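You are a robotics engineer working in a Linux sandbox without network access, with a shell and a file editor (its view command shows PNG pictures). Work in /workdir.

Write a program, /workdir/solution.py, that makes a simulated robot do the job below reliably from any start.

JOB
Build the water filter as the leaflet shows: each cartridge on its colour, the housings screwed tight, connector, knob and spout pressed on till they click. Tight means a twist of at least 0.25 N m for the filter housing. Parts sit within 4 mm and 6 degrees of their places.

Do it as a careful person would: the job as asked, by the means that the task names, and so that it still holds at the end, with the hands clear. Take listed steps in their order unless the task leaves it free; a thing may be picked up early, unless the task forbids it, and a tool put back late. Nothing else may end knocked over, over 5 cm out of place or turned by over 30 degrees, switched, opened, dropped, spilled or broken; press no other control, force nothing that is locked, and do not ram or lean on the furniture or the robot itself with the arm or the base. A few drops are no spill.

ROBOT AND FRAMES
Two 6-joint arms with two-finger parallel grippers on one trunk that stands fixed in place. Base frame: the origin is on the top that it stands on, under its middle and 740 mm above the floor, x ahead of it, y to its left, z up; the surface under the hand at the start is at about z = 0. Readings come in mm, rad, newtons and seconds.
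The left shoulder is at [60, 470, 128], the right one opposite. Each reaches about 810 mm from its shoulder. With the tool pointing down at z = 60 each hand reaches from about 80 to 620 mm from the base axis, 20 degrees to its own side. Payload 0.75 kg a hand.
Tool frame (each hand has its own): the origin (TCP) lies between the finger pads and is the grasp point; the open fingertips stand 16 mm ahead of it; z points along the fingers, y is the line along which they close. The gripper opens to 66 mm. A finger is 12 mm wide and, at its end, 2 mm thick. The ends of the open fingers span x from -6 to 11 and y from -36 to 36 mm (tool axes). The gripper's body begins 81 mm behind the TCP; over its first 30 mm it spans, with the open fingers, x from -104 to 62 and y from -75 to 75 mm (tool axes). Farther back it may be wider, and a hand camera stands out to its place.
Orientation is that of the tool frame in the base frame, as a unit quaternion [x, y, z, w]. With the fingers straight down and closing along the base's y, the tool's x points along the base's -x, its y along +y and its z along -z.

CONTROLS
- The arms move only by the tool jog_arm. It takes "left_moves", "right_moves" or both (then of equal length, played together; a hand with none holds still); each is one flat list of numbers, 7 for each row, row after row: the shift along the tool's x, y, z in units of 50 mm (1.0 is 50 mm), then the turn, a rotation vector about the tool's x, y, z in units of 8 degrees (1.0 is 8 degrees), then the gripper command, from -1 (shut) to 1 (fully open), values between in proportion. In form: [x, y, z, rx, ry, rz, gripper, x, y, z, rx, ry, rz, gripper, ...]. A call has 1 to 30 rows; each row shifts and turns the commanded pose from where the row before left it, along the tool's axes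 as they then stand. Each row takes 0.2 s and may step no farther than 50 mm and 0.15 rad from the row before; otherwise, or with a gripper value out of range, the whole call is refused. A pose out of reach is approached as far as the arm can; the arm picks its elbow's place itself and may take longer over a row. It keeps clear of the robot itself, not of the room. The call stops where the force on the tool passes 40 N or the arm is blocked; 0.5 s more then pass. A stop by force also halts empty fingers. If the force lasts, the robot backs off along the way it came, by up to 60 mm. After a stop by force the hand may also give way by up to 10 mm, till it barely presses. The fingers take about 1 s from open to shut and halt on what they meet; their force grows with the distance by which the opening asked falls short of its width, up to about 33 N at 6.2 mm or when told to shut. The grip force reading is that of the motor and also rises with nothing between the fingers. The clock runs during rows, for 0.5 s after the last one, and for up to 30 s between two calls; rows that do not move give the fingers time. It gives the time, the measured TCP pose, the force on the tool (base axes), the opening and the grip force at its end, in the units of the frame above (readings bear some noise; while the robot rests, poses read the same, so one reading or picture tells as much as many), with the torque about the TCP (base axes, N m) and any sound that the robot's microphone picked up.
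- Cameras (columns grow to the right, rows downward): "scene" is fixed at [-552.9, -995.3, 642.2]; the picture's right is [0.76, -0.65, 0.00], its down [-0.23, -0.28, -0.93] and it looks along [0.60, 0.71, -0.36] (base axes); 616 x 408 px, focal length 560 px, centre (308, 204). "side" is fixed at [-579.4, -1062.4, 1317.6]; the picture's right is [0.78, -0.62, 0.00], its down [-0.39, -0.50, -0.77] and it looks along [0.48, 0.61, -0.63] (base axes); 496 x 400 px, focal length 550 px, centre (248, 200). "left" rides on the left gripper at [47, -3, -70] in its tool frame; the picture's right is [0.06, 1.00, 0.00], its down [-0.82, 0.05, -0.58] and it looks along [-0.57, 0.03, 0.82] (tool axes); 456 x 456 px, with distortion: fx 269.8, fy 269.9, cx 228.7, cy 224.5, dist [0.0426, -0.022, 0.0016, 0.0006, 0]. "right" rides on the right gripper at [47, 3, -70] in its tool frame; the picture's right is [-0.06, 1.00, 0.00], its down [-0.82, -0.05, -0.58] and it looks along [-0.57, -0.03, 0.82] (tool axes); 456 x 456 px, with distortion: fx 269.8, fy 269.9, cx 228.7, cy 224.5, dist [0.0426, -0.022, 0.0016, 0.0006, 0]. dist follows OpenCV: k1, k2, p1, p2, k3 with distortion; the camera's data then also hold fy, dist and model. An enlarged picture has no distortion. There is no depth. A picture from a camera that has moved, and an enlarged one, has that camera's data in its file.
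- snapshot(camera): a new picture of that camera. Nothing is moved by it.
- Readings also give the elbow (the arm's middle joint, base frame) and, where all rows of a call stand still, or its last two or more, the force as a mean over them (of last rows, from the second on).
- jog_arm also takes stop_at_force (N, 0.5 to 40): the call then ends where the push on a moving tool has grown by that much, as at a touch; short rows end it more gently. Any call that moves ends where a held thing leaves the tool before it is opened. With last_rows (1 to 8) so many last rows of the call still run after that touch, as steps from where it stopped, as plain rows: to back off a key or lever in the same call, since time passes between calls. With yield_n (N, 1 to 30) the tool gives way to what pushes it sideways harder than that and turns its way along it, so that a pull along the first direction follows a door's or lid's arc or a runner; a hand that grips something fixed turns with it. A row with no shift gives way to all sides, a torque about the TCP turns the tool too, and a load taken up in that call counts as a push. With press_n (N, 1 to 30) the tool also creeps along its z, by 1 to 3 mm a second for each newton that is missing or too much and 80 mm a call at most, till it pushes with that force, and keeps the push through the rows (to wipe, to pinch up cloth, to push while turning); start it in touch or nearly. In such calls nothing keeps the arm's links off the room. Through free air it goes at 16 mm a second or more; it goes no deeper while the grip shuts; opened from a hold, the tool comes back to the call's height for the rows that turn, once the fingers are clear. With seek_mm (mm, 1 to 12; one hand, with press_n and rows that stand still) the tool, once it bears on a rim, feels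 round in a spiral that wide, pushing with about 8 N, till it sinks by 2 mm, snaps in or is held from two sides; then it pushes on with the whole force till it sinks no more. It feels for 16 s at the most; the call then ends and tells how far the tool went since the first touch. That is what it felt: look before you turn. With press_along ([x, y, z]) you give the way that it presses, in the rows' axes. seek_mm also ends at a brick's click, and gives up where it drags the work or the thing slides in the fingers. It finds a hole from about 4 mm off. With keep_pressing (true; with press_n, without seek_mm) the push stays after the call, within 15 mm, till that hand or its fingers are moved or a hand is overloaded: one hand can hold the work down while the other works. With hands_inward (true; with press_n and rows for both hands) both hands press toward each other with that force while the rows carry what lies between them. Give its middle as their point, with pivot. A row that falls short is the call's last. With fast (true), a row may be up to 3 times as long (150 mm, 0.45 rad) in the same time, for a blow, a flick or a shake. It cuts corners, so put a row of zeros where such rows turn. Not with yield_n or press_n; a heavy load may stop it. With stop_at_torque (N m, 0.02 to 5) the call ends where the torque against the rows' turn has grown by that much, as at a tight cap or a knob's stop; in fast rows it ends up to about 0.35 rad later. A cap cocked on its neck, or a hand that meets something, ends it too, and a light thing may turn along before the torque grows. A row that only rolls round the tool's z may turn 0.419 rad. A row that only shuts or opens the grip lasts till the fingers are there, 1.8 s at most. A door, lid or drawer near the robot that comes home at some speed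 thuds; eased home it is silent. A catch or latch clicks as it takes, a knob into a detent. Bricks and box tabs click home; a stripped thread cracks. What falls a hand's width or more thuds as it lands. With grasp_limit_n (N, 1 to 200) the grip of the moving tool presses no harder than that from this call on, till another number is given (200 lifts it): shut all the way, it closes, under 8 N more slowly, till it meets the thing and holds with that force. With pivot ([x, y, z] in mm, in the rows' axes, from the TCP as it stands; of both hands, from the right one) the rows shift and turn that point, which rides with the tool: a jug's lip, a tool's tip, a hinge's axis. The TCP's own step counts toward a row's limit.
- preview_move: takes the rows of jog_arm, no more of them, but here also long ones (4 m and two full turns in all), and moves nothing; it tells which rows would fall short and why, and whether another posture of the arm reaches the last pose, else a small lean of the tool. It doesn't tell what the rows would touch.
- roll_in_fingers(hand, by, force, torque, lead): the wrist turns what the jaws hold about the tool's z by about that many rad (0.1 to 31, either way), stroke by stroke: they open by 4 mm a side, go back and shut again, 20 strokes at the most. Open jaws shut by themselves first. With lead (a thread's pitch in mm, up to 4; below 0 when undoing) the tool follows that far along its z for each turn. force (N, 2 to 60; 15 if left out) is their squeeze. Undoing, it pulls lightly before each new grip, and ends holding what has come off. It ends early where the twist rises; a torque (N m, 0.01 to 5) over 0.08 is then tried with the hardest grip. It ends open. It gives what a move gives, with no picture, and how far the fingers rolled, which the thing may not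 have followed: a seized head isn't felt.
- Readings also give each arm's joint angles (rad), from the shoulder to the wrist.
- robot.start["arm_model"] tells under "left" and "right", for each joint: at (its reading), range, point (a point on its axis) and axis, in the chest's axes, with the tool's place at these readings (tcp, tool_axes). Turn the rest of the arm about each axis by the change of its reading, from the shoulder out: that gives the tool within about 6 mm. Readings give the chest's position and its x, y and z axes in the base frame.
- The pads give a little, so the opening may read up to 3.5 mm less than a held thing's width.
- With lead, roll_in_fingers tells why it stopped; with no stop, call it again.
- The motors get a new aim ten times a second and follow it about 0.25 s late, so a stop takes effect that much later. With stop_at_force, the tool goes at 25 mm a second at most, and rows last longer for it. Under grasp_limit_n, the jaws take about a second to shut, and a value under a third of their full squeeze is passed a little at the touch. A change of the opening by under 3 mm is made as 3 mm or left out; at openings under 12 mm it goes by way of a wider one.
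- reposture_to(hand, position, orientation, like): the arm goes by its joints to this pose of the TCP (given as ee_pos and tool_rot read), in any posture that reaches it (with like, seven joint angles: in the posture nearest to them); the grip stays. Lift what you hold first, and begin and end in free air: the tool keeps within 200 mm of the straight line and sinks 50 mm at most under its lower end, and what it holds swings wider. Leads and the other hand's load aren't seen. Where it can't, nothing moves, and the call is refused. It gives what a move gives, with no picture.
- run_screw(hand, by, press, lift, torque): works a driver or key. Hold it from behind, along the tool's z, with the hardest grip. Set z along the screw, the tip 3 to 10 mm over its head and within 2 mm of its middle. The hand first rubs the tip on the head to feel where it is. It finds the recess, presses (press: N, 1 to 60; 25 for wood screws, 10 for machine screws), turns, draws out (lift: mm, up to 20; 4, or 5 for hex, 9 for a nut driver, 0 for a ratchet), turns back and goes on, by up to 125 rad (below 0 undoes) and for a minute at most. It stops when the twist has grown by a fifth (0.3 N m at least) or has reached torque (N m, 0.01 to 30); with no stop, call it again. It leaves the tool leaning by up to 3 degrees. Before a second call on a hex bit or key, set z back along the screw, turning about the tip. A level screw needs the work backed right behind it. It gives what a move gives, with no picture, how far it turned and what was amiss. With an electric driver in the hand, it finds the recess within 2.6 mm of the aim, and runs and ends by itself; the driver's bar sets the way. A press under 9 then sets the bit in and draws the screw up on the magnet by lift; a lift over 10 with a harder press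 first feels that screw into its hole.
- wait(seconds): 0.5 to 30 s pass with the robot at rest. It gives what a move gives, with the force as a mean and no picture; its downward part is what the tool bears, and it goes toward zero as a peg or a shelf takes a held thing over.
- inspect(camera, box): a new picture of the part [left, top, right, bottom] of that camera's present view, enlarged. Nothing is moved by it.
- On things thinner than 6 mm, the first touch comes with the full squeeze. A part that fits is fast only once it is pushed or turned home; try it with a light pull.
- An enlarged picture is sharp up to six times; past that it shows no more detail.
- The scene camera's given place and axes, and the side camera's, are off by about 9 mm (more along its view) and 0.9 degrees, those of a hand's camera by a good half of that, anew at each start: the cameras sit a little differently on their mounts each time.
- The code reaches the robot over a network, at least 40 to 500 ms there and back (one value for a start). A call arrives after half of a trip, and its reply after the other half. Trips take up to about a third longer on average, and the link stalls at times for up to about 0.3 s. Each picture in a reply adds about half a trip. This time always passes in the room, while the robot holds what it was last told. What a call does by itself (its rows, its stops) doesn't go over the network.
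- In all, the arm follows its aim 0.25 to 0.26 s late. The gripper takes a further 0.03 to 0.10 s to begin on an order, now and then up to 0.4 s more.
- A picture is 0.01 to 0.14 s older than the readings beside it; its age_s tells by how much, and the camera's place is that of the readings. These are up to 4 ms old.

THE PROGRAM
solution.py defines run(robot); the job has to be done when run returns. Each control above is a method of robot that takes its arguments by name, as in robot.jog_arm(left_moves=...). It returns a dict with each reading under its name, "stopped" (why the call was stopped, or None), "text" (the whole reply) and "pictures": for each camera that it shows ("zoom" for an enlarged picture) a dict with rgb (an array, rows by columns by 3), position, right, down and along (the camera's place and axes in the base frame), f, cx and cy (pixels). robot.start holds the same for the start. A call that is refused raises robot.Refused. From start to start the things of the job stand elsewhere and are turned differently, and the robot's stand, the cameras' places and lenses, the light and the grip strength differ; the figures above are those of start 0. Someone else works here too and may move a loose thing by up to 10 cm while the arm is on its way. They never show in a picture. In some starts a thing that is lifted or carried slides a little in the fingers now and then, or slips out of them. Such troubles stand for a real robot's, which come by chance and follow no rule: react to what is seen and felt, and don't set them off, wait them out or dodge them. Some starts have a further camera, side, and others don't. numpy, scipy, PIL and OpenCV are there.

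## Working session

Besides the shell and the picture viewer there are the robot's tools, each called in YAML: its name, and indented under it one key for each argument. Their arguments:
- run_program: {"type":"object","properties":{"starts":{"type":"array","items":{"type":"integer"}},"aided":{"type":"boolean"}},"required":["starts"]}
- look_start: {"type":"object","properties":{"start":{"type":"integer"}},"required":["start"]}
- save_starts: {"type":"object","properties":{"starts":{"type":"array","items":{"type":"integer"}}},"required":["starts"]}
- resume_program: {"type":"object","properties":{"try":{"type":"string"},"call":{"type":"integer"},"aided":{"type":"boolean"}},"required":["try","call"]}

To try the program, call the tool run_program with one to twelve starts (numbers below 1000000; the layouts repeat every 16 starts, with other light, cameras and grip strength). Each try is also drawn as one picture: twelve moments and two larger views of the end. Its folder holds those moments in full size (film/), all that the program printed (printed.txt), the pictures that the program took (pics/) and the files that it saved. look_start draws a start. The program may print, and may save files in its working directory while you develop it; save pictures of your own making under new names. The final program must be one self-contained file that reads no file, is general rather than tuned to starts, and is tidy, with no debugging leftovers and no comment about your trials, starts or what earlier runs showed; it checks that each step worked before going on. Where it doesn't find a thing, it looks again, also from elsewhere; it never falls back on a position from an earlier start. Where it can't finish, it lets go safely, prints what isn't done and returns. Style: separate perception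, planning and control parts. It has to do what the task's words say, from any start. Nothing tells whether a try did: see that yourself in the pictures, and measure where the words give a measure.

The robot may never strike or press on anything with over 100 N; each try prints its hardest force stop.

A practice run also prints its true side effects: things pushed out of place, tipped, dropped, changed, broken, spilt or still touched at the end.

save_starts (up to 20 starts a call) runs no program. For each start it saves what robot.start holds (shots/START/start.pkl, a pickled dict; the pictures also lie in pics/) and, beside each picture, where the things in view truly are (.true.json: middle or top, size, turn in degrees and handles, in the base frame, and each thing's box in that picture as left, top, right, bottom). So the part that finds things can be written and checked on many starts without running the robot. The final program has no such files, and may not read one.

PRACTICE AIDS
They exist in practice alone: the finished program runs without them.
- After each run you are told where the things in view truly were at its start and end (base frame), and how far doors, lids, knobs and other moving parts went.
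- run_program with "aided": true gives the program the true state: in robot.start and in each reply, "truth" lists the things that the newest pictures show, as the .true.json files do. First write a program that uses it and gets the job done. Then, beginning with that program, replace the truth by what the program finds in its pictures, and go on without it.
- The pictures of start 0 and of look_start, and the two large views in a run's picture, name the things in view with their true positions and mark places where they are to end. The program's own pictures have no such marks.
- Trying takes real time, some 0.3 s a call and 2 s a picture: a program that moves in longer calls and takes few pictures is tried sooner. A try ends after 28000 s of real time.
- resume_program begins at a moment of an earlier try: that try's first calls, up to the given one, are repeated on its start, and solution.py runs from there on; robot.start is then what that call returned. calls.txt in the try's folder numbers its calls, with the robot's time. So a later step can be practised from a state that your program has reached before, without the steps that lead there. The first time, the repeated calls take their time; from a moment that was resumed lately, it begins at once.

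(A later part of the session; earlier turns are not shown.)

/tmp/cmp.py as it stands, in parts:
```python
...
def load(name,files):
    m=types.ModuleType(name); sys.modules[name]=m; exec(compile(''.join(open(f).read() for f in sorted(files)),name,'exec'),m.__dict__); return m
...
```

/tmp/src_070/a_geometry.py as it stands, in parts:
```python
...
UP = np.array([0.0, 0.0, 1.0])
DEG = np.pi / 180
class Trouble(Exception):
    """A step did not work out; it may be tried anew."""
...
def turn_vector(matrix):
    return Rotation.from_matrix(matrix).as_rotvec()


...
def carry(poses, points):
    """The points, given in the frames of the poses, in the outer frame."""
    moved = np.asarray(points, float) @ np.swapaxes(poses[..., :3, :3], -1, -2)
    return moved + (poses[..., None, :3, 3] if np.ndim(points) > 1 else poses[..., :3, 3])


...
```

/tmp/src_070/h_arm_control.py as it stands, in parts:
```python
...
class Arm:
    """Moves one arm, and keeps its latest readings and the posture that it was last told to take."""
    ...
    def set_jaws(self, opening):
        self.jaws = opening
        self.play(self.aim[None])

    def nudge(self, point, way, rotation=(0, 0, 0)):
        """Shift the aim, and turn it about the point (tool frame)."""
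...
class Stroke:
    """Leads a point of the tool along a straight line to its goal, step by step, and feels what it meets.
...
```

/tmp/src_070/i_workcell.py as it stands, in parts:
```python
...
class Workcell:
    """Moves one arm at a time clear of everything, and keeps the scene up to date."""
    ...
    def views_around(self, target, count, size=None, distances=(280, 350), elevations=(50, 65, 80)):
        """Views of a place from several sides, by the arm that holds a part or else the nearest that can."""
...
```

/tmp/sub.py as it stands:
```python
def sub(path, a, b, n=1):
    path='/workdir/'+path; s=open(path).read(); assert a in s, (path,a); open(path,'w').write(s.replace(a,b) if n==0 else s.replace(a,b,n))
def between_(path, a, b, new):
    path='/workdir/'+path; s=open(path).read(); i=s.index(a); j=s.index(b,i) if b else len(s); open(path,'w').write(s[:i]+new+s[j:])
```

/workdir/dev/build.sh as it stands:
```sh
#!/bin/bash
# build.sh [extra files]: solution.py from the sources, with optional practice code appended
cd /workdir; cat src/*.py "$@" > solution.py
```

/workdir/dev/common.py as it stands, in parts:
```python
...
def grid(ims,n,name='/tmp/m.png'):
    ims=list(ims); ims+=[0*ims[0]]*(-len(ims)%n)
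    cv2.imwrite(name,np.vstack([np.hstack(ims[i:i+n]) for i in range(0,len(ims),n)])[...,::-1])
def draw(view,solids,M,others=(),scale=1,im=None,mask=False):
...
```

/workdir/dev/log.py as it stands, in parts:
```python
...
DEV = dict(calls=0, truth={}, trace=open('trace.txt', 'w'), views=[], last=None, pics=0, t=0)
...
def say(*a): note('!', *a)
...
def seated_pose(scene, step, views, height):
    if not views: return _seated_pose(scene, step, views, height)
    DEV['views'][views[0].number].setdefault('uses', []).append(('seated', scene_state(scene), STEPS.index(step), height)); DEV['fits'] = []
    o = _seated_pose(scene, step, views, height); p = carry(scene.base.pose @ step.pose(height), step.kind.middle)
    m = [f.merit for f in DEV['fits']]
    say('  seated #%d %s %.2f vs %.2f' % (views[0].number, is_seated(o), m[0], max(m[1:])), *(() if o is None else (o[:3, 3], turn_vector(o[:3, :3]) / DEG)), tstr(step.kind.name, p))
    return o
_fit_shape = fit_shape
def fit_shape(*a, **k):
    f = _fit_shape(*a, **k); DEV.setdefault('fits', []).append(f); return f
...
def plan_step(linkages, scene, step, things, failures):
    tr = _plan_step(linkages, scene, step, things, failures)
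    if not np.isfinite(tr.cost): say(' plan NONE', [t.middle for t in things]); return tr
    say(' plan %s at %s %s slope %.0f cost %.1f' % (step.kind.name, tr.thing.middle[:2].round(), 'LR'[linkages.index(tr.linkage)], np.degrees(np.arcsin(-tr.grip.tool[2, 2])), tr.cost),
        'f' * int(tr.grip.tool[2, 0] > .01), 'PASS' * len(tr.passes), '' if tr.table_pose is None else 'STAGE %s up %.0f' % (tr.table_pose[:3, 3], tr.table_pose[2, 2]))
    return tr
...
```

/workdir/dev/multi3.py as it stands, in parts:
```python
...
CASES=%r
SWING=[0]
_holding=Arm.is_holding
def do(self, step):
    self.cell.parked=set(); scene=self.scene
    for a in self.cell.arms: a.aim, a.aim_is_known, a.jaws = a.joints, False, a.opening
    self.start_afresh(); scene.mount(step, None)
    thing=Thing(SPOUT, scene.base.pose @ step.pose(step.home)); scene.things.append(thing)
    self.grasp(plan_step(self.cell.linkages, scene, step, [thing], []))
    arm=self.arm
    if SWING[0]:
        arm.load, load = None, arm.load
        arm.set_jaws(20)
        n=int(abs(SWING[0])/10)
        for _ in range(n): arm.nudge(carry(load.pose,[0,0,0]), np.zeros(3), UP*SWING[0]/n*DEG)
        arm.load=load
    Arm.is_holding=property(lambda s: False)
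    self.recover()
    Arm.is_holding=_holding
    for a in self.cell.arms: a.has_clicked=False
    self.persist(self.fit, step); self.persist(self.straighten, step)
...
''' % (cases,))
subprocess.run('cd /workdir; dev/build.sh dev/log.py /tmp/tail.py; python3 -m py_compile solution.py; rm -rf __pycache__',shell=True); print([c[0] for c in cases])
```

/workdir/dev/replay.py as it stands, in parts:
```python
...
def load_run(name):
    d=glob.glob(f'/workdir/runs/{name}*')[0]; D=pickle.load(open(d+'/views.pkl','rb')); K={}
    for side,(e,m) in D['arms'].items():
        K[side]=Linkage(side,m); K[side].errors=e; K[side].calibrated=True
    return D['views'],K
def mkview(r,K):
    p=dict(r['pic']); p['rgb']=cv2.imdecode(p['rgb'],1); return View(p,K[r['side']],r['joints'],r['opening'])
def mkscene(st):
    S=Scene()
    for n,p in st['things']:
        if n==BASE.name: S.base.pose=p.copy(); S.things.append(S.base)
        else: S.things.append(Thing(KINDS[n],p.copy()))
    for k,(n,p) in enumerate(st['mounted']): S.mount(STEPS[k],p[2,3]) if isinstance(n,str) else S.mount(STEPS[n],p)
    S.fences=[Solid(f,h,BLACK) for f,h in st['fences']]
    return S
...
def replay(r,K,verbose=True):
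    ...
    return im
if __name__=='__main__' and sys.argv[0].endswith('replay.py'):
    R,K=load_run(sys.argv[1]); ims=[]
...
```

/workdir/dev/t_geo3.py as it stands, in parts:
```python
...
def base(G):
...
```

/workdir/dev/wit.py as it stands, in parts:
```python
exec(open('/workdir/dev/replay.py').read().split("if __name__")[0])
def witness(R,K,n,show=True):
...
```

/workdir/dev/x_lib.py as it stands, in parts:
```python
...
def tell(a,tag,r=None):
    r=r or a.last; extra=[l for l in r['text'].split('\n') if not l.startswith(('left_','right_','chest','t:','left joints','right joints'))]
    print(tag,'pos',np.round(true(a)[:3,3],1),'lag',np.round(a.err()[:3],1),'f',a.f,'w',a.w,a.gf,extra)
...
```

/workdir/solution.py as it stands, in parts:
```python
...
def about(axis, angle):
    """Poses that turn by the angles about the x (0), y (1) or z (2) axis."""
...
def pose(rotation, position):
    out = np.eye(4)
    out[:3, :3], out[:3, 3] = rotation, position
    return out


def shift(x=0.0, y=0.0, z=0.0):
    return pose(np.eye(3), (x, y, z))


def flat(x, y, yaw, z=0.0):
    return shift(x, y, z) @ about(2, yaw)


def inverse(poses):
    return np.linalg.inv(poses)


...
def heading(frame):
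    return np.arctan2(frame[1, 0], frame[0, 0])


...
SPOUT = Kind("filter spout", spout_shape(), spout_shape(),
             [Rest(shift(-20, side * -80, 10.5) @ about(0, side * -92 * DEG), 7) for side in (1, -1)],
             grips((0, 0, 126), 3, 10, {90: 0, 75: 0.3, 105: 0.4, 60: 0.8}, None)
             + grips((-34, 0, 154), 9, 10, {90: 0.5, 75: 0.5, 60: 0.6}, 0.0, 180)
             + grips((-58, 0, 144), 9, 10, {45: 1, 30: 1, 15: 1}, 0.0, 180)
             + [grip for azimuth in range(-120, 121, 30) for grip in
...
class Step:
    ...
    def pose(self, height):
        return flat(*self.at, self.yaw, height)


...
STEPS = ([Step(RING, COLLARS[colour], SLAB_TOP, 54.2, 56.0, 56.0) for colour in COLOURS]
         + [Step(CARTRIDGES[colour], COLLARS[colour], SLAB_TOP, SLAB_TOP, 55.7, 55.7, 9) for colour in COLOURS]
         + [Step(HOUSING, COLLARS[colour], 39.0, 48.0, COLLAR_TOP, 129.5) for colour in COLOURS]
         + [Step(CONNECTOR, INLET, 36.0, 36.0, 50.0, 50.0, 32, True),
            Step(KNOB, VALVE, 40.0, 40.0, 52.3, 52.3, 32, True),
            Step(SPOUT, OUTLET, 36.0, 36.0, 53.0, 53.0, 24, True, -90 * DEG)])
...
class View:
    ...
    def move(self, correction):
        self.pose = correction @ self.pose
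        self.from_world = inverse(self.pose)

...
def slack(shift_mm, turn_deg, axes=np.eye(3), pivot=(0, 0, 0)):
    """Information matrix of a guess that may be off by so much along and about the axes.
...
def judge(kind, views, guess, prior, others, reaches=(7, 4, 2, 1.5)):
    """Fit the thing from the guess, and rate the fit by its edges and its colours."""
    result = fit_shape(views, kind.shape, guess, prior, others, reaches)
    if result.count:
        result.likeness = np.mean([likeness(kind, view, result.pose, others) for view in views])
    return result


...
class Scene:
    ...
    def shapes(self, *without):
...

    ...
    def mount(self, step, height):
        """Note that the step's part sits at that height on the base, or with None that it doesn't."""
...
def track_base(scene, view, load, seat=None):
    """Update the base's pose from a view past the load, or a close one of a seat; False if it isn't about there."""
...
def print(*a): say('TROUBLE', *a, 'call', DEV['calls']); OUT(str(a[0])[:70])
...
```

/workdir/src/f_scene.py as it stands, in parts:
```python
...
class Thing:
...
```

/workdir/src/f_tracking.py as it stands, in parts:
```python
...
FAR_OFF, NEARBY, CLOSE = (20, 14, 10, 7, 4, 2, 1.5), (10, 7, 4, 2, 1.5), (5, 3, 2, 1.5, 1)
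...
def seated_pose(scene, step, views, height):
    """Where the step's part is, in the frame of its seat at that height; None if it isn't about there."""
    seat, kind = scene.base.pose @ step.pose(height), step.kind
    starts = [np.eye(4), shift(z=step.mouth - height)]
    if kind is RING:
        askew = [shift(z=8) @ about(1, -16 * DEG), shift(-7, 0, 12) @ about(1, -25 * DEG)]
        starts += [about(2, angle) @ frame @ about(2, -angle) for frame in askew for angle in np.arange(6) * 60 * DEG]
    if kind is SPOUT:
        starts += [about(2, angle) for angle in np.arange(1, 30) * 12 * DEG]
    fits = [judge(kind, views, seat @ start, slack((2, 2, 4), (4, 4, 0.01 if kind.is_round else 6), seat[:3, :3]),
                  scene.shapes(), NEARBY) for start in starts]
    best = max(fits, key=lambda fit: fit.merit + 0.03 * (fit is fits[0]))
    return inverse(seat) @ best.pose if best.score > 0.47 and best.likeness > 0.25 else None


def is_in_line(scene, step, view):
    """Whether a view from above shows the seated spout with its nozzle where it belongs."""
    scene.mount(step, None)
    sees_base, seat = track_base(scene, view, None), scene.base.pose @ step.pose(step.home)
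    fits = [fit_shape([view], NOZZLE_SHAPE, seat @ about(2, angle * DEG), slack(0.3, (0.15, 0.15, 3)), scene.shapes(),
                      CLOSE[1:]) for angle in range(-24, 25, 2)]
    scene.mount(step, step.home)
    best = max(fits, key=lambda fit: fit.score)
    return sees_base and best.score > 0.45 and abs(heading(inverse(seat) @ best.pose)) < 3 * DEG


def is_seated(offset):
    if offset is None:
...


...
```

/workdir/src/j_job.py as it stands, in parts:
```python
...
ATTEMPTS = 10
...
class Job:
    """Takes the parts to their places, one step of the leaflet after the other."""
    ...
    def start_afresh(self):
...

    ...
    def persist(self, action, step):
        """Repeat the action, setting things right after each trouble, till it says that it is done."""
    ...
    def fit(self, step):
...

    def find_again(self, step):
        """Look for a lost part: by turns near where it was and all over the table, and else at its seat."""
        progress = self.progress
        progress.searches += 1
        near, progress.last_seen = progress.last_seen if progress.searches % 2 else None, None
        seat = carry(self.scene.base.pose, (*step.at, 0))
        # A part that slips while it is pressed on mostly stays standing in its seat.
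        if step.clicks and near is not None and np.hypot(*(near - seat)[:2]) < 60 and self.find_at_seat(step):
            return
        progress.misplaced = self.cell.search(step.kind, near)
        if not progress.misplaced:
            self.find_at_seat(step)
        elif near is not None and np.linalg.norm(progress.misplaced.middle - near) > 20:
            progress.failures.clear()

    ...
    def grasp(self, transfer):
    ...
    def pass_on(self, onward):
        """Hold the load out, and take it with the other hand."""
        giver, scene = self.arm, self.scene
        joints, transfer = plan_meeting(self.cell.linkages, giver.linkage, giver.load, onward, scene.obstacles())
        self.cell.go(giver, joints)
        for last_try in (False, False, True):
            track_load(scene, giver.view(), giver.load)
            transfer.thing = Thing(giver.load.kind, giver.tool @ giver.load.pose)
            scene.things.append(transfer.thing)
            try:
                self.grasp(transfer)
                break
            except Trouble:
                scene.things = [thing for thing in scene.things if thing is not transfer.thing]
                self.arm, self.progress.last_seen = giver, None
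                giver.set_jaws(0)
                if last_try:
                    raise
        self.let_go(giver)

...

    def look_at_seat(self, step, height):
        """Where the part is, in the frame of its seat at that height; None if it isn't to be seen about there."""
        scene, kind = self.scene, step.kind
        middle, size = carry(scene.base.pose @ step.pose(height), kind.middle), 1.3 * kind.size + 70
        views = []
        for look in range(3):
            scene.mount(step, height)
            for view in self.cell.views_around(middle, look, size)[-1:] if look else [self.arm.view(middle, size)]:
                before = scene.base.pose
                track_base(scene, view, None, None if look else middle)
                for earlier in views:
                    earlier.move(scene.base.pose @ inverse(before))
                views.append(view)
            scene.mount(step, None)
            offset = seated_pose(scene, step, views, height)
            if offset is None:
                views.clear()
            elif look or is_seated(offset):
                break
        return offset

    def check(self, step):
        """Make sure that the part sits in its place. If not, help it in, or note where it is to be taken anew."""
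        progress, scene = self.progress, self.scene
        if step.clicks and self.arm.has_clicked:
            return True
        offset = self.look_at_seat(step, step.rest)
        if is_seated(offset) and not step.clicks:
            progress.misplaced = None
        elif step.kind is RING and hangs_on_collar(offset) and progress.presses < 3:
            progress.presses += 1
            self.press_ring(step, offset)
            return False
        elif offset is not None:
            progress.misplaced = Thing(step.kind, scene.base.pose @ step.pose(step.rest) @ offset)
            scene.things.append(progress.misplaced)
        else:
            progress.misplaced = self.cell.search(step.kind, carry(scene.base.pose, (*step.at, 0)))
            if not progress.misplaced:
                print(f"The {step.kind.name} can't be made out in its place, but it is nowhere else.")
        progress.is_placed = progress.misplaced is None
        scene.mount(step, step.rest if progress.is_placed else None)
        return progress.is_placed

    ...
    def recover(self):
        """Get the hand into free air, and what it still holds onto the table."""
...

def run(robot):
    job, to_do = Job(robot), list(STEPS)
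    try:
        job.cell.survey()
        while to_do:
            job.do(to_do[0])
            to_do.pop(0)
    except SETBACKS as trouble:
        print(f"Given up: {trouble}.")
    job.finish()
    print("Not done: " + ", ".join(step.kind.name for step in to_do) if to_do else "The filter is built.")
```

resume_program:
  try: "064_start117"
  call: 1137

```text
start 117: the program ran to its end; ended at 1746 s after 34 calls; force stops 0; side effects: none; picture: runs/072_start117/film.png
truly, at the start (base frame, mm): filter base middle [238.0, 85.0, 29.0], turned 48.0 degrees; sealing ring middle [262.0, 341.0, 17.0], turned -98.0 degrees; sediment cartridge middle [210.0, 469.0, 48.0], turned 15.0 degrees; sealing ring middle [351.0, 328.0, 17.0], turned -98.0 degrees; carbon cartridge middle [460.0, 81.0, 48.0], turned 82.0 degrees; sealing ring middle [440.0, 315.0, 17.0], turned -98.0 degrees; mineral cartridge middle [148.0, 316.0, 48.0], turned 38.0 degrees; filter housing middle [247.0, -386.0, 28.0], turned -150.0 degrees; filter housing middle [384.0, -185.0, 28.0], turned 20.0 degrees; filter housing middle [189.0, -168.0, 28.0], turned -96.0 degrees; hose connector middle [460.0, -311.0, 10.0], turned -59.0 degrees; flow knob middle [468.0, -381.0, 11.0], turned -42.0 degrees; filter spout middle [322.0, -324.0, 85.0], turned -30.0 degrees; spout holder middle [295.0, -292.0, 13.0], turned -89.0 degrees; filter leaflet middle [611.0, 47.0, 133.0], turned -91.0 degrees; ribbed board middle [351.0, 328.0, 7.0], turned -98.0 degrees
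truly, at the end (base frame, mm): filter base middle [238.0, 85.0, 29.0], turned 48.0 degrees; sealing ring middle [226.0, 71.0, 37.0], turned 116.0 degrees; sediment cartridge middle [168.0, 8.0, 82.0], turned -72.0 degrees; sealing ring middle [283.0, 134.0, 37.0], turned 115.0 degrees; carbon cartridge middle [225.0, 71.0, 82.0], turned 25.0 degrees; sealing ring middle [169.0, 8.0, 37.0], turned -19.0 degrees; mineral cartridge middle [282.0, 133.0, 82.0], turned 85.0 degrees; filter housing middle [168.0, 7.0, 90.0], turned -30.0 degrees; filter housing middle [282.0, 133.0, 90.0], turned -78.0 degrees; filter housing middle [225.0, 70.0, 90.0], turned -47.0 degrees; hose connector middle [126.0, -39.0, 61.0], turned -53.0 degrees; flow knob middle [347.0, 169.0, 51.0], turned -68.0 degrees; filter spout middle [306.0, 194.0, 116.0], turned -45.0 degrees; blue cross handle middle [265.0, -605.0, 14.0], turned -30.0 degrees; red cross handle middle [265.0, -505.0, 14.0], turned -70.0 degrees; valve shroud middle [370.0, -595.0, 14.0], turned -90.0 degrees
GIVEN UP the left arm stopped: stopped in row 2 (left hand): the held thing left the tool; the commanded pose is now the measured one call 1195
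```

```bash
cd /workdir; python3 - <<'E'
exec(open('/tmp/sub.py').read())
sub('dev/multi3.py','''        for _ in range(n): arm.nudge(carry(load.pose,[0,0,0]), np.zeros(3), UP*SWING[0]/n*DEG)
''','''        try:
            for _ in range(n): arm.nudge(carry(load.pose,[0,0,0]), np.zeros(3), UP*SWING[0]/n*DEG)
        except Trouble as e: say('swing', e)
''')
E
python3 dev/multi3.py 064_start117:1137:-60 064_start126:1160:0 064_start130:904:50
```

```text
[1699.5, 1401.7, 1453.9]
```

resume_program:
  try: "064_start117"
  call: 1137

```text
start 117: the program ran to its end; ended at 2217 s after 313 calls; force stops 0; side effects: none; picture: runs/073_start117/film.png
truly, at the start (base frame, mm): filter base middle [238.0, 85.0, 29.0], turned 48.0 degrees; sealing ring middle [262.0, 341.0, 17.0], turned -98.0 degrees; sediment cartridge middle [210.0, 469.0, 48.0], turned 15.0 degrees; sealing ring middle [351.0, 328.0, 17.0], turned -98.0 degrees; carbon cartridge middle [460.0, 81.0, 48.0], turned 82.0 degrees; sealing ring middle [440.0, 315.0, 17.0], turned -98.0 degrees; mineral cartridge middle [148.0, 316.0, 48.0], turned 38.0 degrees; filter housing middle [247.0, -386.0, 28.0], turned -150.0 degrees; filter housing middle [384.0, -185.0, 28.0], turned 20.0 degrees; filter housing middle [189.0, -168.0, 28.0], turned -96.0 degrees; hose connector middle [460.0, -311.0, 10.0], turned -59.0 degrees; flow knob middle [468.0, -381.0, 11.0], turned -42.0 degrees; filter spout middle [322.0, -324.0, 85.0], turned -30.0 degrees; spout holder middle [295.0, -292.0, 13.0], turned -89.0 degrees; filter leaflet middle [611.0, 47.0, 133.0], turned -91.0 degrees; ribbed board middle [351.0, 328.0, 7.0], turned -98.0 degrees
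truly, at the end (base frame, mm): filter base middle [164.0, 3.0, 29.0], turned 57.0 degrees; sealing ring middle [153.0, -13.0, 37.0], turned 125.0 degrees; sediment cartridge middle [107.0, -85.0, 82.0], turned -63.0 degrees; sealing ring middle [200.0, 58.0, 37.0], turned 124.0 degrees; carbon cartridge middle [152.0, -14.0, 82.0], turned 35.0 degrees; mineral cartridge middle [199.0, 57.0, 82.0], turned 99.0 degrees; filter housing middle [107.0, -86.0, 90.0], turned -20.0 degrees; filter housing middle [199.0, 57.0, 90.0], turned -69.0 degrees; filter housing middle [153.0, -14.0, 90.0], turned -37.0 degrees; hose connector middle [73.0, -138.0, 61.0], turned -43.0 degrees; flow knob middle [257.0, 103.0, 51.0], turned -59.0 degrees; filter spout middle [260.0, 132.0, 116.0], turned 55.0 degrees; blue cross handle middle [265.0, -605.0, 14.0], turned -30.0 degrees; valve shroud middle [370.0, -595.0, 14.0], turned -90.0 degrees; red cross handle middle [265.0, -505.0, 14.0], turned -70.0 degrees; valve shroud middle [370.0, -500.0, 14.0], turned -90.0 degrees
filter spout: the base isn't to be seen
DONE calls 1475 real 641
```

resume_program:
  try: "064_start126"
  call: 1160

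```text
start 126: the program ran to its end; ended at 2121 s after 349 calls; force stops 0; side effects: none; picture: runs/074_start126/film.png
truly, at the start (base frame, mm): filter base middle [153.0, -58.0, 29.0], turned 96.0 degrees; sealing ring middle [166.0, 224.0, 17.0], turned -72.0 degrees; sediment cartridge middle [363.0, 104.0, 48.0], turned -2.0 degrees; sealing ring middle [252.0, 252.0, 17.0], turned -72.0 degrees; carbon cartridge middle [474.0, 366.0, 48.0], turned -19.0 degrees; sealing ring middle [337.0, 280.0, 17.0], turned -72.0 degrees; mineral cartridge middle [312.0, 415.0, 48.0], turned 107.0 degrees; filter housing middle [311.0, -256.0, 28.0], turned -76.0 degrees; filter housing middle [430.0, -130.0, 28.0], turned -7.0 degrees; filter housing middle [335.0, -38.0, 28.0], turned 144.0 degrees; hose connector middle [401.0, -398.0, 10.0], turned -110.0 degrees; flow knob middle [387.0, -212.0, 11.0], turned 87.0 degrees; filter spout middle [478.0, -469.0, 85.0], turned -11.0 degrees; ribbed board middle [252.0, 252.0, 7.0], turned -72.0 degrees; filter leaflet middle [609.0, -39.0, 133.0], turned -88.0 degrees; spout holder middle [443.0, -448.0, 13.0], turned -71.0 degrees
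truly, at the end (base frame, mm): filter base middle [152.0, -60.0, 29.0], turned 96.0 degrees; sealing ring middle [146.0, 6.0, 37.0], turned -61.0 degrees; sediment cartridge middle [163.0, -164.0, 82.0], turned -15.0 degrees; sealing ring middle [162.0, -165.0, 37.0], turned -97.0 degrees; carbon cartridge middle [154.0, -80.0, 82.0], turned -165.0 degrees; sealing ring middle [154.0, -80.0, 37.0], turned -21.0 degrees; mineral cartridge middle [146.0, 5.0, 82.0], turned 10.0 degrees; filter housing middle [162.0, -164.0, 90.0], turned -31.0 degrees; filter housing middle [146.0, 5.0, 90.0], turned -166.0 degrees; filter housing middle [154.0, -80.0, 90.0], turned 14.0 degrees; hose connector middle [169.0, -226.0, 61.0], turned -35.0 degrees; flow knob middle [163.0, 77.0, 51.0], turned -72.0 degrees; filter spout middle [150.0, 99.0, 116.0], turned 90.0 degrees; red cross handle middle [265.0, -605.0, 14.0], turned -70.0 degrees; blue cross handle middle [265.0, -705.0, 14.0], turned -30.0 degrees; valve shroud middle [370.0, -600.0, 14.0], turned -90.0 degrees
filter spout: no hand can take it from there to its place
filter spout: no hand can take it from there to its place
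filter spout: no hand can take it from there to its place
filter spout: no hand can take it from there to its place
filter spout: no hand can take it from there to its place
filter spout: no hand can take it from there to its place
filter spout: no hand can take it from there to its place
filter spout: no hand can take it from there to its place
filter spout: no hand can take it from there to its place
filter spout: no hand can take it from there to its place
GIVEN UP the filter spout didn't get into its place call 1528
```

```bash
cd /workdir; for d in runs/073* runs/074*; do echo $d; grep -a '^!' $d/trace.txt | cut -c1-220 | head -50; done
```

```text
runs/073_start117
! area [ -30.  -516.6  690.   598.4]
! STEP 11 call 1167 t 1701 real 2
!  plan filter spout at [345. 205.] L slope 90 cost 0.4   
!   seated #5 False 0.05 vs 0.10 
!   seated #6 False 0.14 vs 0.18 [-0.1 -0.2  0.3] [ -4.5   3.1 -59.2] 
!   seated #7 False 0.17 vs 0.17 
!   seated #8 False 0.15 vs 0.17 
!   seated #10 False 0.03 vs 0.06 
!   HEARD pop call 1223
!   HEARD thud call 1225
!  plan filter spout at [510. 468.] L slope 15 cost 2.7   
!   picked w16.6 grip 32.9
!    track_base #28 False 0.10/0.13/37 0.16/0.04/44 d[0. 0. 0.] r[0. 0. 0.] at [237.9  85.3  28.7] 
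!    refind_base #29 False 0.12/0.15/86 0.81/0.34/97 0.22/0.21/145 0.39/0.18/88 0.30/0.19/109 0.64/0.30/117 0.61/0.24/87 d[0. 0. 0.] r[0. 0. 0.] at [237.9  85.3  28.7] 
!    refind_base #30 False 0.14/0.11/74 d[0. 0. 0.] r[0. 0. 0.] at [237.9  85.3  28.7] 
!    refind_base #31 False 0.13/-0.01/56 d[0. 0. 0.] r[0. 0. 0.] at [237.9  85.3  28.7] 
! TROUBLE filter spout: the base isn't to be seen call 1280
!  plan filter spout at [520. 447.] L slope 30 cost 2.6   
!   picked w16.6 grip 33.2
!    track_base #35 False 0.07/0.00/48 0.13/0.05/49 d[0. 0. 0.] r[0. 0. 0.] at [237.9  85.3  28.7] 
!   witness [40, 41] True base 0.89/106 0.73/101 best 0.68/78 d[-1.  -0.5  0.7] r[ 1.5 -1.2 -1.4] yaw 55.7 base yaw 57.2 tilt 2.8 
!   witness [43, 44] True base 0.96/77 0.81/122 best 0.78/80 d[ 0.   0.  -1.8] r[-0.4  1.5 18.4] yaw 75.7 base yaw 57.1 tilt 2.0 
!   HEARD snap call 1371
!   enter True left 0.2 push 4 call 1372
!   HEARD pop call 1398
!  plan filter spout at [250. 139.] L slope 90 cost 0.3   
!   picked w8.8 grip 32.8
!   witness [50, 51] True base 0.83/87 0.82/94 best 0.75/172 d[ 6.6 -4.   5.5] r[ 0.2 -0.9  1.3] yaw 58.5 base yaw 57.2 tilt 1.8 
!   witness [53, 54] True base 0.87/107 0.85/114 best 0.76/206 d[-2.1  2.5 -3.7] r[1.1 0.5 1. ] yaw 58.2 base yaw 57.3 tilt 1.1 
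!   HEARD snap call 1465
!   enter True left -0.5 push -4 call 1466
! END call 1475 t 2209 real 641
! Traceback (most recent call last):
runs/074_start126
! area [ -30.  -583.   690.   550.1]
! STEP 11 call 1184 t 1403 real 1921
!  plan filter spout at [132. 102.] L slope 90 cost 0.3   
!    track_base #5 False 0.00/0.00/0 0.00/0.00/0 0.00/0.00/0 0.00/0.00/0 0.00/0.00/0 0.00/0.00/0 0.00/0.00/0 d[0. 0. 0.] r[0. 0. 0.] at [150.7 -58.8  28.6] 
!   seated #5 False 0.00 vs 0.00 
!   seated #6 False 0.05 vs 0.09 
!   seated #8 False 0.05 vs 0.12 
!   HEARD pop call 1230
!  plan NONE [array([670.6, 544.5,   6.6])]
! TROUBLE filter spout: no hand can take it from there to its place call 1259
!  plan NONE [array([669.6, 544.3,   5.9])]
! TROUBLE filter spout: no hand can take it from there to its place call 1286
!  plan NONE [array([668.2, 544.1,   5.7])]
! TROUBLE filter spout: no hand can take it from there to its place call 1319
!  plan NONE [array([667.9, 544.4,   6. ])]
! TROUBLE filter spout: no hand can take it from there to its place call 1346
!  plan NONE [array([264.9, 534.8,   6.4])]
! TROUBLE filter spout: no hand can take it from there to its place call 1379
!  plan NONE [array([264.7, 535. ,   6.5])]
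! TROUBLE filter spout: no hand can take it from there to its place call 1406
!  plan NONE [array([668.1, 544.4,   4.7])]
! TROUBLE filter spout: no hand can take it from there to its place call 1440
!  plan NONE [array([667.1, 544.1,   6.2])]
! TROUBLE filter spout: no hand can take it from there to its place call 1467
!  plan NONE [array([264.2, 534.9,   6.4])]
! TROUBLE filter spout: no hand can take it from there to its place call 1500
!  plan NONE [array([666.4, 544. ,   6.2])]
! TROUBLE filter spout: no hand can take it from there to its place call 1527
! GIVEN UP the filter spout didn't get into its place
! Traceback (most recent call last):
```

```bash
cd /workdir/dev; cp /tmp/final_070.py /workdir/solution.py; cat > a_tmp.py <<'E'
exec(open('/workdir/dev/replay.py').read().split("if __name__")[0])
import time
step=STEPS[11]; ims=[]
for run,groups in (('073',[[5],[6],[7],[8],[10],[4],[6,8,10],[8,9,10],[29],[30],[31],[29,30,31]]),('074',[[4],[6],[7],[8],[6,7,8]])):
    R,K=load_run(run)
    for g in groups:
        vs=[mkview(R[n],K) for n in g]
        st=[u[1] for n in g for u in R[n].get('uses',[])]
        if not st: print(run,g,'no state'); continue
        S=mkscene(st[-1]); S.mount(step,None)
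        if g[0]>=29: S.base.pose=flat(164,3,57*DEG)@shift(z=S.base.pose[2,3]); 
        for v in vs:
            before=S.base.pose; ok=track_base(S,v,None); v.move(before@inverse(S.base.pose)); S.base.pose=before
        seat=S.base.pose@step.pose(step.home); t=time.time()
        fits=[judge(SPOUT,vs,seat@about(2,a*DEG),slack(1,(1,1,10)),S.shapes(),(5,3,1.5)) for a in range(-180,180,15)]
        o=np.argsort([-f.score for f in fits])[:4]
        print(run,g,ok,' '.join('%.0f:%.2f/%.2f/%d'%(heading(inverse(seat)@fits[k].pose)/DEG,fits[k].score,fits[k].likeness,fits[k].count) for k in o),'med %.2f'%np.median([f.score for f in fits]),'%.1fs'%(time.time()-t))
        if len(g)==1:
            im=vs[0].rgb.copy(); draw(vs[0],SPOUT.shape,fits[o[0]].pose,S.shapes(),im=im); im=cv2.resize(im,(400,400)); cv2.putText(im,run+str(g),(4,18),0,.6,(255,255,0),2); ims.append(im)
grid(ims[:12],4)
E
timeout 300 python3 a_tmp.py; grep -n -B2 -A12 "def merit" ../src/*.py
```

```text
073 [5] True 43:0.47/0.14/61 2:0.45/0.11/107 32:0.45/0.03/67 56:0.43/0.06/77 med 0.36 1.0s
073 [6] True -3:0.63/0.20/90 -17:0.63/0.20/86 -40:0.62/0.25/78 -28:0.60/0.24/82 med 0.50 0.9s
073 [7] True -3:0.69/0.17/88 -28:0.66/0.23/82 -15:0.66/0.19/86 29:0.65/-0.02/88 med 0.54 0.9s
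073 [8] True -2:0.70/0.17/88 -40:0.68/0.26/78 29:0.68/-0.02/88 48:0.65/0.04/78 med 0.56 0.9s
073 [10] True -6:0.59/0.06/88 12:0.59/-0.01/85 -73:0.58/-0.10/72 -121:0.58/-0.18/67 med 0.51 1.0s
073 [4] no state
073 [6, 8, 10] True -7:0.71/0.15/250 -26:0.62/0.15/239 29:0.61/0.00/264 -17:0.61/0.14/263 med 0.52 2.7s
073 [8, 9, 10] True -7:0.72/0.15/250 12:0.63/0.05/263 -17:0.63/0.14/262 76:0.62/0.06/247 med 0.53 2.6s
073 [29] True -15:0.44/-0.10/42 60:0.42/0.06/44 15:0.40/-0.09/41 -35:0.40/-0.06/53 med 0.35 0.8s
073 [30] True -59:0.41/-0.11/21 -17:0.38/-0.30/18 -46:0.37/-0.29/20 -28:0.37/-0.35/22 med 0.00 0.3s
073 [31] False -60:0.33/-0.05/41 -18:0.30/-0.04/45 13:0.28/0.06/44 -48:0.28/-0.00/45 med 0.23 0.8s
073 [29, 30, 31] False -137:0.36/-0.12/98 28:0.35/0.02/77 -22:0.35/-0.14/108 -148:0.33/-0.11/99 med 0.31 2.1s
074 [4] no state
074 [6] True -3:0.89/0.05/91 -149:0.78/-0.15/63 -136:0.77/-0.29/63 -165:0.75/0.04/63 med 0.68 1.0s
074 [7] no state
074 [8] True -2:0.62/0.09/77 -11:0.56/0.04/91 -53:0.55/-0.03/75 -45:0.53/-0.01/83 med 0.48 0.8s
074 [6, 7, 8] True -2:0.80/0.05/247 -116:0.69/-0.28/208 -144:0.67/-0.12/202 14:0.65/0.05/234 med 0.60 2.6s
../src/d_fitting.py-199-
../src/d_fitting.py-200-    @property
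../src/d_fitting.py:201:    def merit(self):
../src/d_fitting.py-202-        return self.score * max(self.likeness, 0.0)
../src/d_fitting.py-203-
../src/d_fitting.py-204-
../src/d_fitting.py-205-def slack(shift_mm, turn_deg, axes=np.eye(3), pivot=(0, 0, 0)):
../src/d_fitting.py-206-    """Information matrix of a guess that may be off by so much along and about the axes.
../src/d_fitting.py-207-
../src/d_fitting.py-208-    The turns are about the pivot, which is given from the guess's origin.
../src/d_fitting.py-209-    """
../src/d_fitting.py-210-    spread = np.r_[np.broadcast_to(shift_mm, 3), np.broadcast_to(turn_deg, 3) * DEG]
../src/d_fitting.py-211-    at_pivot = np.eye(6)
../src/d_fitting.py-212-    at_pivot[:3, 3:] = np.cross(np.eye(3), pivot).T
../src/d_fitting.py-213-    local = np.kron(np.eye(2), axes.T) @ at_pivot / spread[:, None]
```

View /tmp/m.png

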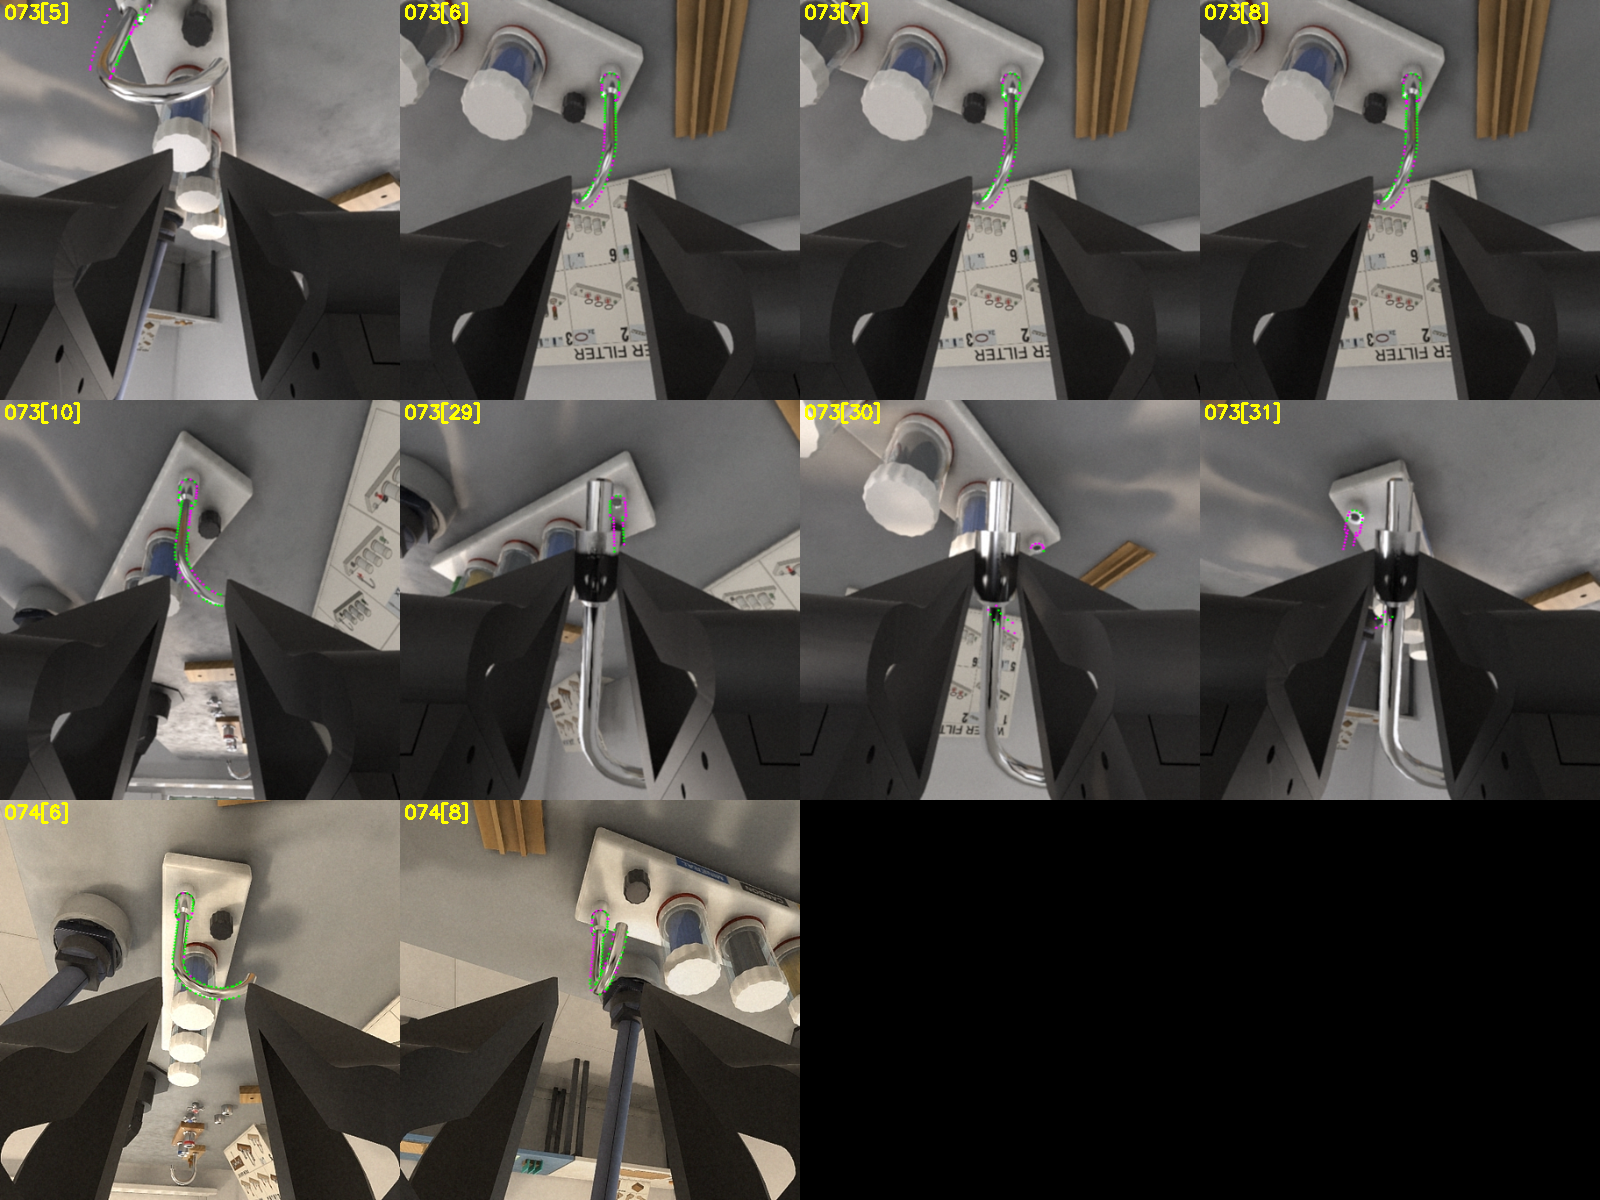

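```bash
cd /workdir; python3 - <<'E'
exec(open('/tmp/sub.py').read())
sub('src/f_tracking.py','''    if kind is SPOUT:
        starts += [about(2, angle) for angle in np.arange(1, 30) * 12 * DEG]
''','')
sub('src/f_tracking.py','''def is_in_line(scene, step, view):''','''def standing_spout(scene, step, views):
    """Where the spout stands, in the frame of its seat; None if it isn't there. Of chrome only the edges tell."""
    seat = scene.base.pose @ step.pose(step.rest)
    fits = [fit_shape(views, SPOUT.shape, seat @ flat(0, 0, yaw * DEG, lift), slack((1, 1, 2), (1, 1, 10)),
                      scene.shapes(), CLOSE) for lift in (0, 7, 14) for yaw in range(0, 360, 15)]
    best = max(fits, key=lambda fit: fit.score)
    return inverse(seat) @ best.pose if best.score > 0.5 else None


def is_in_line(scene, step, view):''')
sub('src/j_job.py','''        except Trouble:
            if not arm.has_clicked:
                raise
        # A housing''','''        except Trouble:
            # What slips out of the fingers inside its seat stays there, and is checked like any other part.
            if not arm.is_holding and stroke.left < depth - 3:
                return True
            if not arm.has_clicked:
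                raise
        # A housing''')
sub('src/j_job.py','''        # A part that slips while it is pressed on mostly stays standing in its seat.
        if step.clicks''','''        if step.clicks''')
sub('src/j_job.py','''"""Look for a lost part: by turns near where it was and all over the table, and else at its seat."""''','''"""Look for a lost part: by turns near where it was and all over the table, and at its seat."""''')
between_('src/j_job.py','    def look_at_seat(self, step, height):','    def check(self, step):','''    def look_at_seat(self, step, height):
        """Where the part is, in the frame of its seat at that height; None if it isn't to be seen about there."""
        scene, kind = self.scene, step.kind
        middle, size = carry(scene.base.pose @ step.pose(height), kind.middle), 1.3 * kind.size + 70
        views = []

        def add_views(new_views, seat=None):
            for view in new_views:
                before = scene.base.pose
                track_base(scene, view, None, seat)
                for earlier in views:
                    earlier.move(scene.base.pose @ inverse(before))
                views.append(view)
            scene.mount(step, None)

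        if kind is SPOUT:
            scene.mount(step, height)
            add_views(self.cell.views_around(middle, 3, size))
            return standing_spout(scene, step, views)
        for look in range(3):
            scene.mount(step, height)
            if look:
                add_views(self.cell.views_around(middle, look, size)[-1:])
            else:
                add_views([self.arm.view(middle, size)], middle)
            offset = seated_pose(scene, step, views, height)
            if offset is None:
                views.clear()
            elif look or is_seated(offset):
                break
        return offset

''')
sub('dev/log.py','''_fit_shape = fit_shape
''','''_standing_spout = standing_spout
def standing_spout(scene, step, views):
    DEV['fits'] = []; o = _standing_spout(scene, step, views)
    say('  standing', [v.number for v in views], np.sort([f.score for f in DEV['fits']])[::-1][:4].round(2).tolist(), *(() if o is None else (o[:3, 3], turn_vector(o[:3, :3]) / DEG)))
    return o
_fit_shape = fit_shape
''')
between_('dev/multi3.py','SWING=[0]','def run(robot):','''SWING=[0]; ATTEMPTS=3
_holding=Arm.is_holding; _press=Stroke.press; _let_go=Job.let_go
def sweep(self): raise KeyError("sweep")
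Workcell.sweep=sweep
def press(self, limit):
    Stroke.press=_press; Arm.is_holding=property(lambda s: False); say("FAKE SLIP left %%.1f" %% self.left, self.arm.has_clicked); raise Trouble("fake slip")
def let_go(self, arm, stroke=None):
    Arm.is_holding=_holding; _let_go(self, arm, stroke)
Job.let_go=let_go
def do(self, step):
    self.cell.parked=set(); scene=self.scene
    for a in self.cell.arms: a.aim, a.aim_is_known, a.jaws = a.joints, False, a.opening
    self.start_afresh(); scene.mount(step, None)
    thing=Thing(SPOUT, scene.base.pose @ step.pose(step.home)); scene.things.append(thing)
    if SWING[0]:
        self.grasp(plan_step(self.cell.linkages, scene, step, [thing], []))
        arm=self.arm; arm.load, load = None, arm.load
        arm.set_jaws(13)
        n=int(abs(SWING[0])/10)
        try:
            for _ in range(n): arm.nudge(carry(load.pose,[0,0,0]), np.zeros(3), UP*SWING[0]/n*DEG)
        except Trouble as e: say("swing", e)
        arm.load=load; arm.jaws=0
        Arm.is_holding=property(lambda s: False)
        self.recover()
        Arm.is_holding=_holding
        for a in self.cell.arms: a.has_clicked=False
    else: Stroke.press=press
    self.persist(self.fit, step); self.persist(self.straighten, step)
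Job.do=do
''')
E
sed -n '/def look_at_seat/,/def check/p' src/j_job.py | tail -8; grep -n "^def flat" -A4 src/a_geometry.py; python3 dev/undef.py; python3 dev/multi3.py 064_start117:1137:-60 064_start126:1160:0
```

```text
            offset = seated_pose(scene, step, views, height)
            if offset is None:
                views.clear()
            elif look or is_seated(offset):
                break
        return offset

    def check(self, step):
66:def flat(x, y, yaw, z=0.0):
67-    return shift(x, y, z) @ about(2, yaw)
68-
69-
70-def inverse(poses):
checked
[1699.5, 1401.7]
```

resume_program:
  try: "064_start126"
  call: 1160

```text
start 126: the program ran to its end; ended at 1694 s after 251 calls; force stops 0; side effects: none; picture: runs/075_start126/film.png
truly, at the start (base frame, mm): filter base middle [153.0, -58.0, 29.0], turned 96.0 degrees; sealing ring middle [166.0, 224.0, 17.0], turned -72.0 degrees; sediment cartridge middle [363.0, 104.0, 48.0], turned -2.0 degrees; sealing ring middle [252.0, 252.0, 17.0], turned -72.0 degrees; carbon cartridge middle [474.0, 366.0, 48.0], turned -19.0 degrees; sealing ring middle [337.0, 280.0, 17.0], turned -72.0 degrees; mineral cartridge middle [312.0, 415.0, 48.0], turned 107.0 degrees; filter housing middle [311.0, -256.0, 28.0], turned -76.0 degrees; filter housing middle [430.0, -130.0, 28.0], turned -7.0 degrees; filter housing middle [335.0, -38.0, 28.0], turned 144.0 degrees; hose connector middle [401.0, -398.0, 10.0], turned -110.0 degrees; flow knob middle [387.0, -212.0, 11.0], turned 87.0 degrees; filter spout middle [478.0, -469.0, 85.0], turned -11.0 degrees; ribbed board middle [252.0, 252.0, 7.0], turned -72.0 degrees; filter leaflet middle [609.0, -39.0, 133.0],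 turned -88.0 degrees; spout holder middle [443.0, -448.0, 13.0], turned -71.0 degrees
truly, at the end (base frame, mm): filter base middle [151.0, -54.0, 29.0], turned 95.0 degrees; sealing ring middle [146.0, 12.0, 37.0], turned -61.0 degrees; sediment cartridge middle [162.0, -159.0, 82.0], turned -10.0 degrees; sealing ring middle [161.0, -159.0, 37.0], turned -97.0 degrees; carbon cartridge middle [154.0, -74.0, 82.0], turned -162.0 degrees; sealing ring middle [154.0, -74.0, 37.0], turned -21.0 degrees; mineral cartridge middle [145.0, 11.0, 82.0], turned 9.0 degrees; filter housing middle [161.0, -159.0, 90.0], turned -31.0 degrees; filter housing middle [145.0, 11.0, 90.0], turned -166.0 degrees; filter housing middle [153.0, -74.0, 90.0], turned 14.0 degrees; hose connector middle [167.0, -220.0, 61.0], turned -35.0 degrees; flow knob middle [163.0, 83.0, 51.0], turned -72.0 degrees; filter spout middle [148.0, 107.0, 116.0], turned 94.0 degrees; red cross handle middle [265.0, -605.0, 14.0], turned -70.0 degrees; blue cross handle middle [265.0, -705.0, 14.0], turned -30.0 degrees; valve shroud middle [370.0, -600.0, 14.0], turned -90.0 degrees
DONE calls 1430 real 571
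```

```bash
cd /workdir; for d in runs/075*; do echo $d; grep -a '^!' $d/trace.txt | cut -c1-220 | head -50; done
```

```text
runs/075_start126
! area [ -30.  -583.   690.   550.1]
! STEP 11 call 1184 t 1403 real 4
!  plan filter spout at [132. 102.] L slope 90 cost 0.3   
!   HEARD pop call 1211
!   picked w9.0 grip 33.0
!   witness [3, 4] True base 0.82/99 0.91/89 best 0.92/165 d[4.2 4.5 1.6] r[  1.8  -1.9 -11.5] yaw 85.2 base yaw 96.6 tilt 3.2 
!   witness [6, 7] True base 0.81/100 0.87/116 best 0.84/194 d[ 1.2 -2.   0.5] r[-1.1 -0.2 -1.3] yaw 95.0 base yaw 96.6 tilt 1.5 
! FAKE SLIP left 6.2 False
!   enter True left 6.2 push 1 call 1246
!   standing [8, 9, 10] [0.76, 0.69, 0.64, 0.61] [ 0.4 -0.4  1.3] [ 0.1  1.1 12.2]
!  plan filter spout at [134. 112.] L slope 75 cost 0.7   
!   picked w9.0 grip 32.6
!   witness [14, 15] True base 0.87/76 0.80/199 best 0.80/172 d[ 1.3 -2.1  7.2] r[-1.1  1.7 -4.2] yaw 92.3 base yaw 96.5 tilt 2.0 
!   witness [17, 18] True base 0.83/98 0.82/116 best 0.81/219 d[-1.3  2.9 -3.9] r[  0.5  -0.2 -17.8] yaw 78.7 base yaw 96.5 tilt 0.2 
!   HEARD snap call 1323
!   enter True left -1.3 push -4 call 1324
!   HEARD pop call 1346
!  plan filter spout at [133. 109.] L slope 90 cost 0.3   
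!   picked w8.6 grip 33.3
!   witness [24, 25] True base 0.74/81 0.80/195 best 0.85/146 d[ 2.2 -0.   7.9] r[ 0.   1.6 -1.8] yaw 94.6 base yaw 96.4 tilt 2.4 
!   witness [27, 28] True base 0.88/107 0.81/115 best 0.80/215 d[-0.1  0.9 -3.7] r[-0.4 -0.9  0.1] yaw 96.3 base yaw 96.5 tilt 1.5 
!   HEARD snap call 1419
!   enter True left -1.0 push 5 call 1420
! END call 1430 t 1688 real 571
! Traceback (most recent call last):
```

resume_program:
  try: "064_start117"
  call: 1137

```text
start 117: the program ran to its end; ended at 1911 s after 133 calls; force stops 0; side effects: none; picture: runs/076_start117/film.png
truly, at the start (base frame, mm): filter base middle [238.0, 85.0, 29.0], turned 48.0 degrees; sealing ring middle [262.0, 341.0, 17.0], turned -98.0 degrees; sediment cartridge middle [210.0, 469.0, 48.0], turned 15.0 degrees; sealing ring middle [351.0, 328.0, 17.0], turned -98.0 degrees; carbon cartridge middle [460.0, 81.0, 48.0], turned 82.0 degrees; sealing ring middle [440.0, 315.0, 17.0], turned -98.0 degrees; mineral cartridge middle [148.0, 316.0, 48.0], turned 38.0 degrees; filter housing middle [247.0, -386.0, 28.0], turned -150.0 degrees; filter housing middle [384.0, -185.0, 28.0], turned 20.0 degrees; filter housing middle [189.0, -168.0, 28.0], turned -96.0 degrees; hose connector middle [460.0, -311.0, 10.0], turned -59.0 degrees; flow knob middle [468.0, -381.0, 11.0], turned -42.0 degrees; filter spout middle [322.0, -324.0, 85.0], turned -30.0 degrees; spout holder middle [295.0, -292.0, 13.0], turned -89.0 degrees; filter leaflet middle [611.0, 47.0, 133.0], turned -91.0 degrees; ribbed board middle [351.0, 328.0, 7.0], turned -98.0 degrees
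truly, at the end (base frame, mm): filter base middle [238.0, 85.0, 29.0], turned 48.0 degrees; sealing ring middle [226.0, 71.0, 37.0], turned 116.0 degrees; sediment cartridge middle [168.0, 8.0, 82.0], turned -72.0 degrees; sealing ring middle [283.0, 134.0, 37.0], turned 115.0 degrees; carbon cartridge middle [226.0, 71.0, 82.0], turned 25.0 degrees; sealing ring middle [169.0, 8.0, 37.0], turned -19.0 degrees; mineral cartridge middle [282.0, 133.0, 82.0], turned 85.0 degrees; filter housing middle [168.0, 7.0, 90.0], turned -30.0 degrees; filter housing middle [282.0, 133.0, 90.0], turned -78.0 degrees; filter housing middle [225.0, 70.0, 90.0], turned -47.0 degrees; hose connector middle [126.0, -39.0, 61.0], turned -53.0 degrees; flow knob middle [347.0, 169.0, 51.0], turned -68.0 degrees; filter spout middle [355.0, 197.0, 116.0], turned 47.0 degrees; blue cross handle middle [265.0, -605.0, 14.0], turned -30.0 degrees; valve shroud middle [370.0, -595.0, 14.0], turned -90.0 degrees; red cross handle middle [265.0, -505.0, 14.0], turned -70.0 degrees
DONE calls 1295 real 265
```

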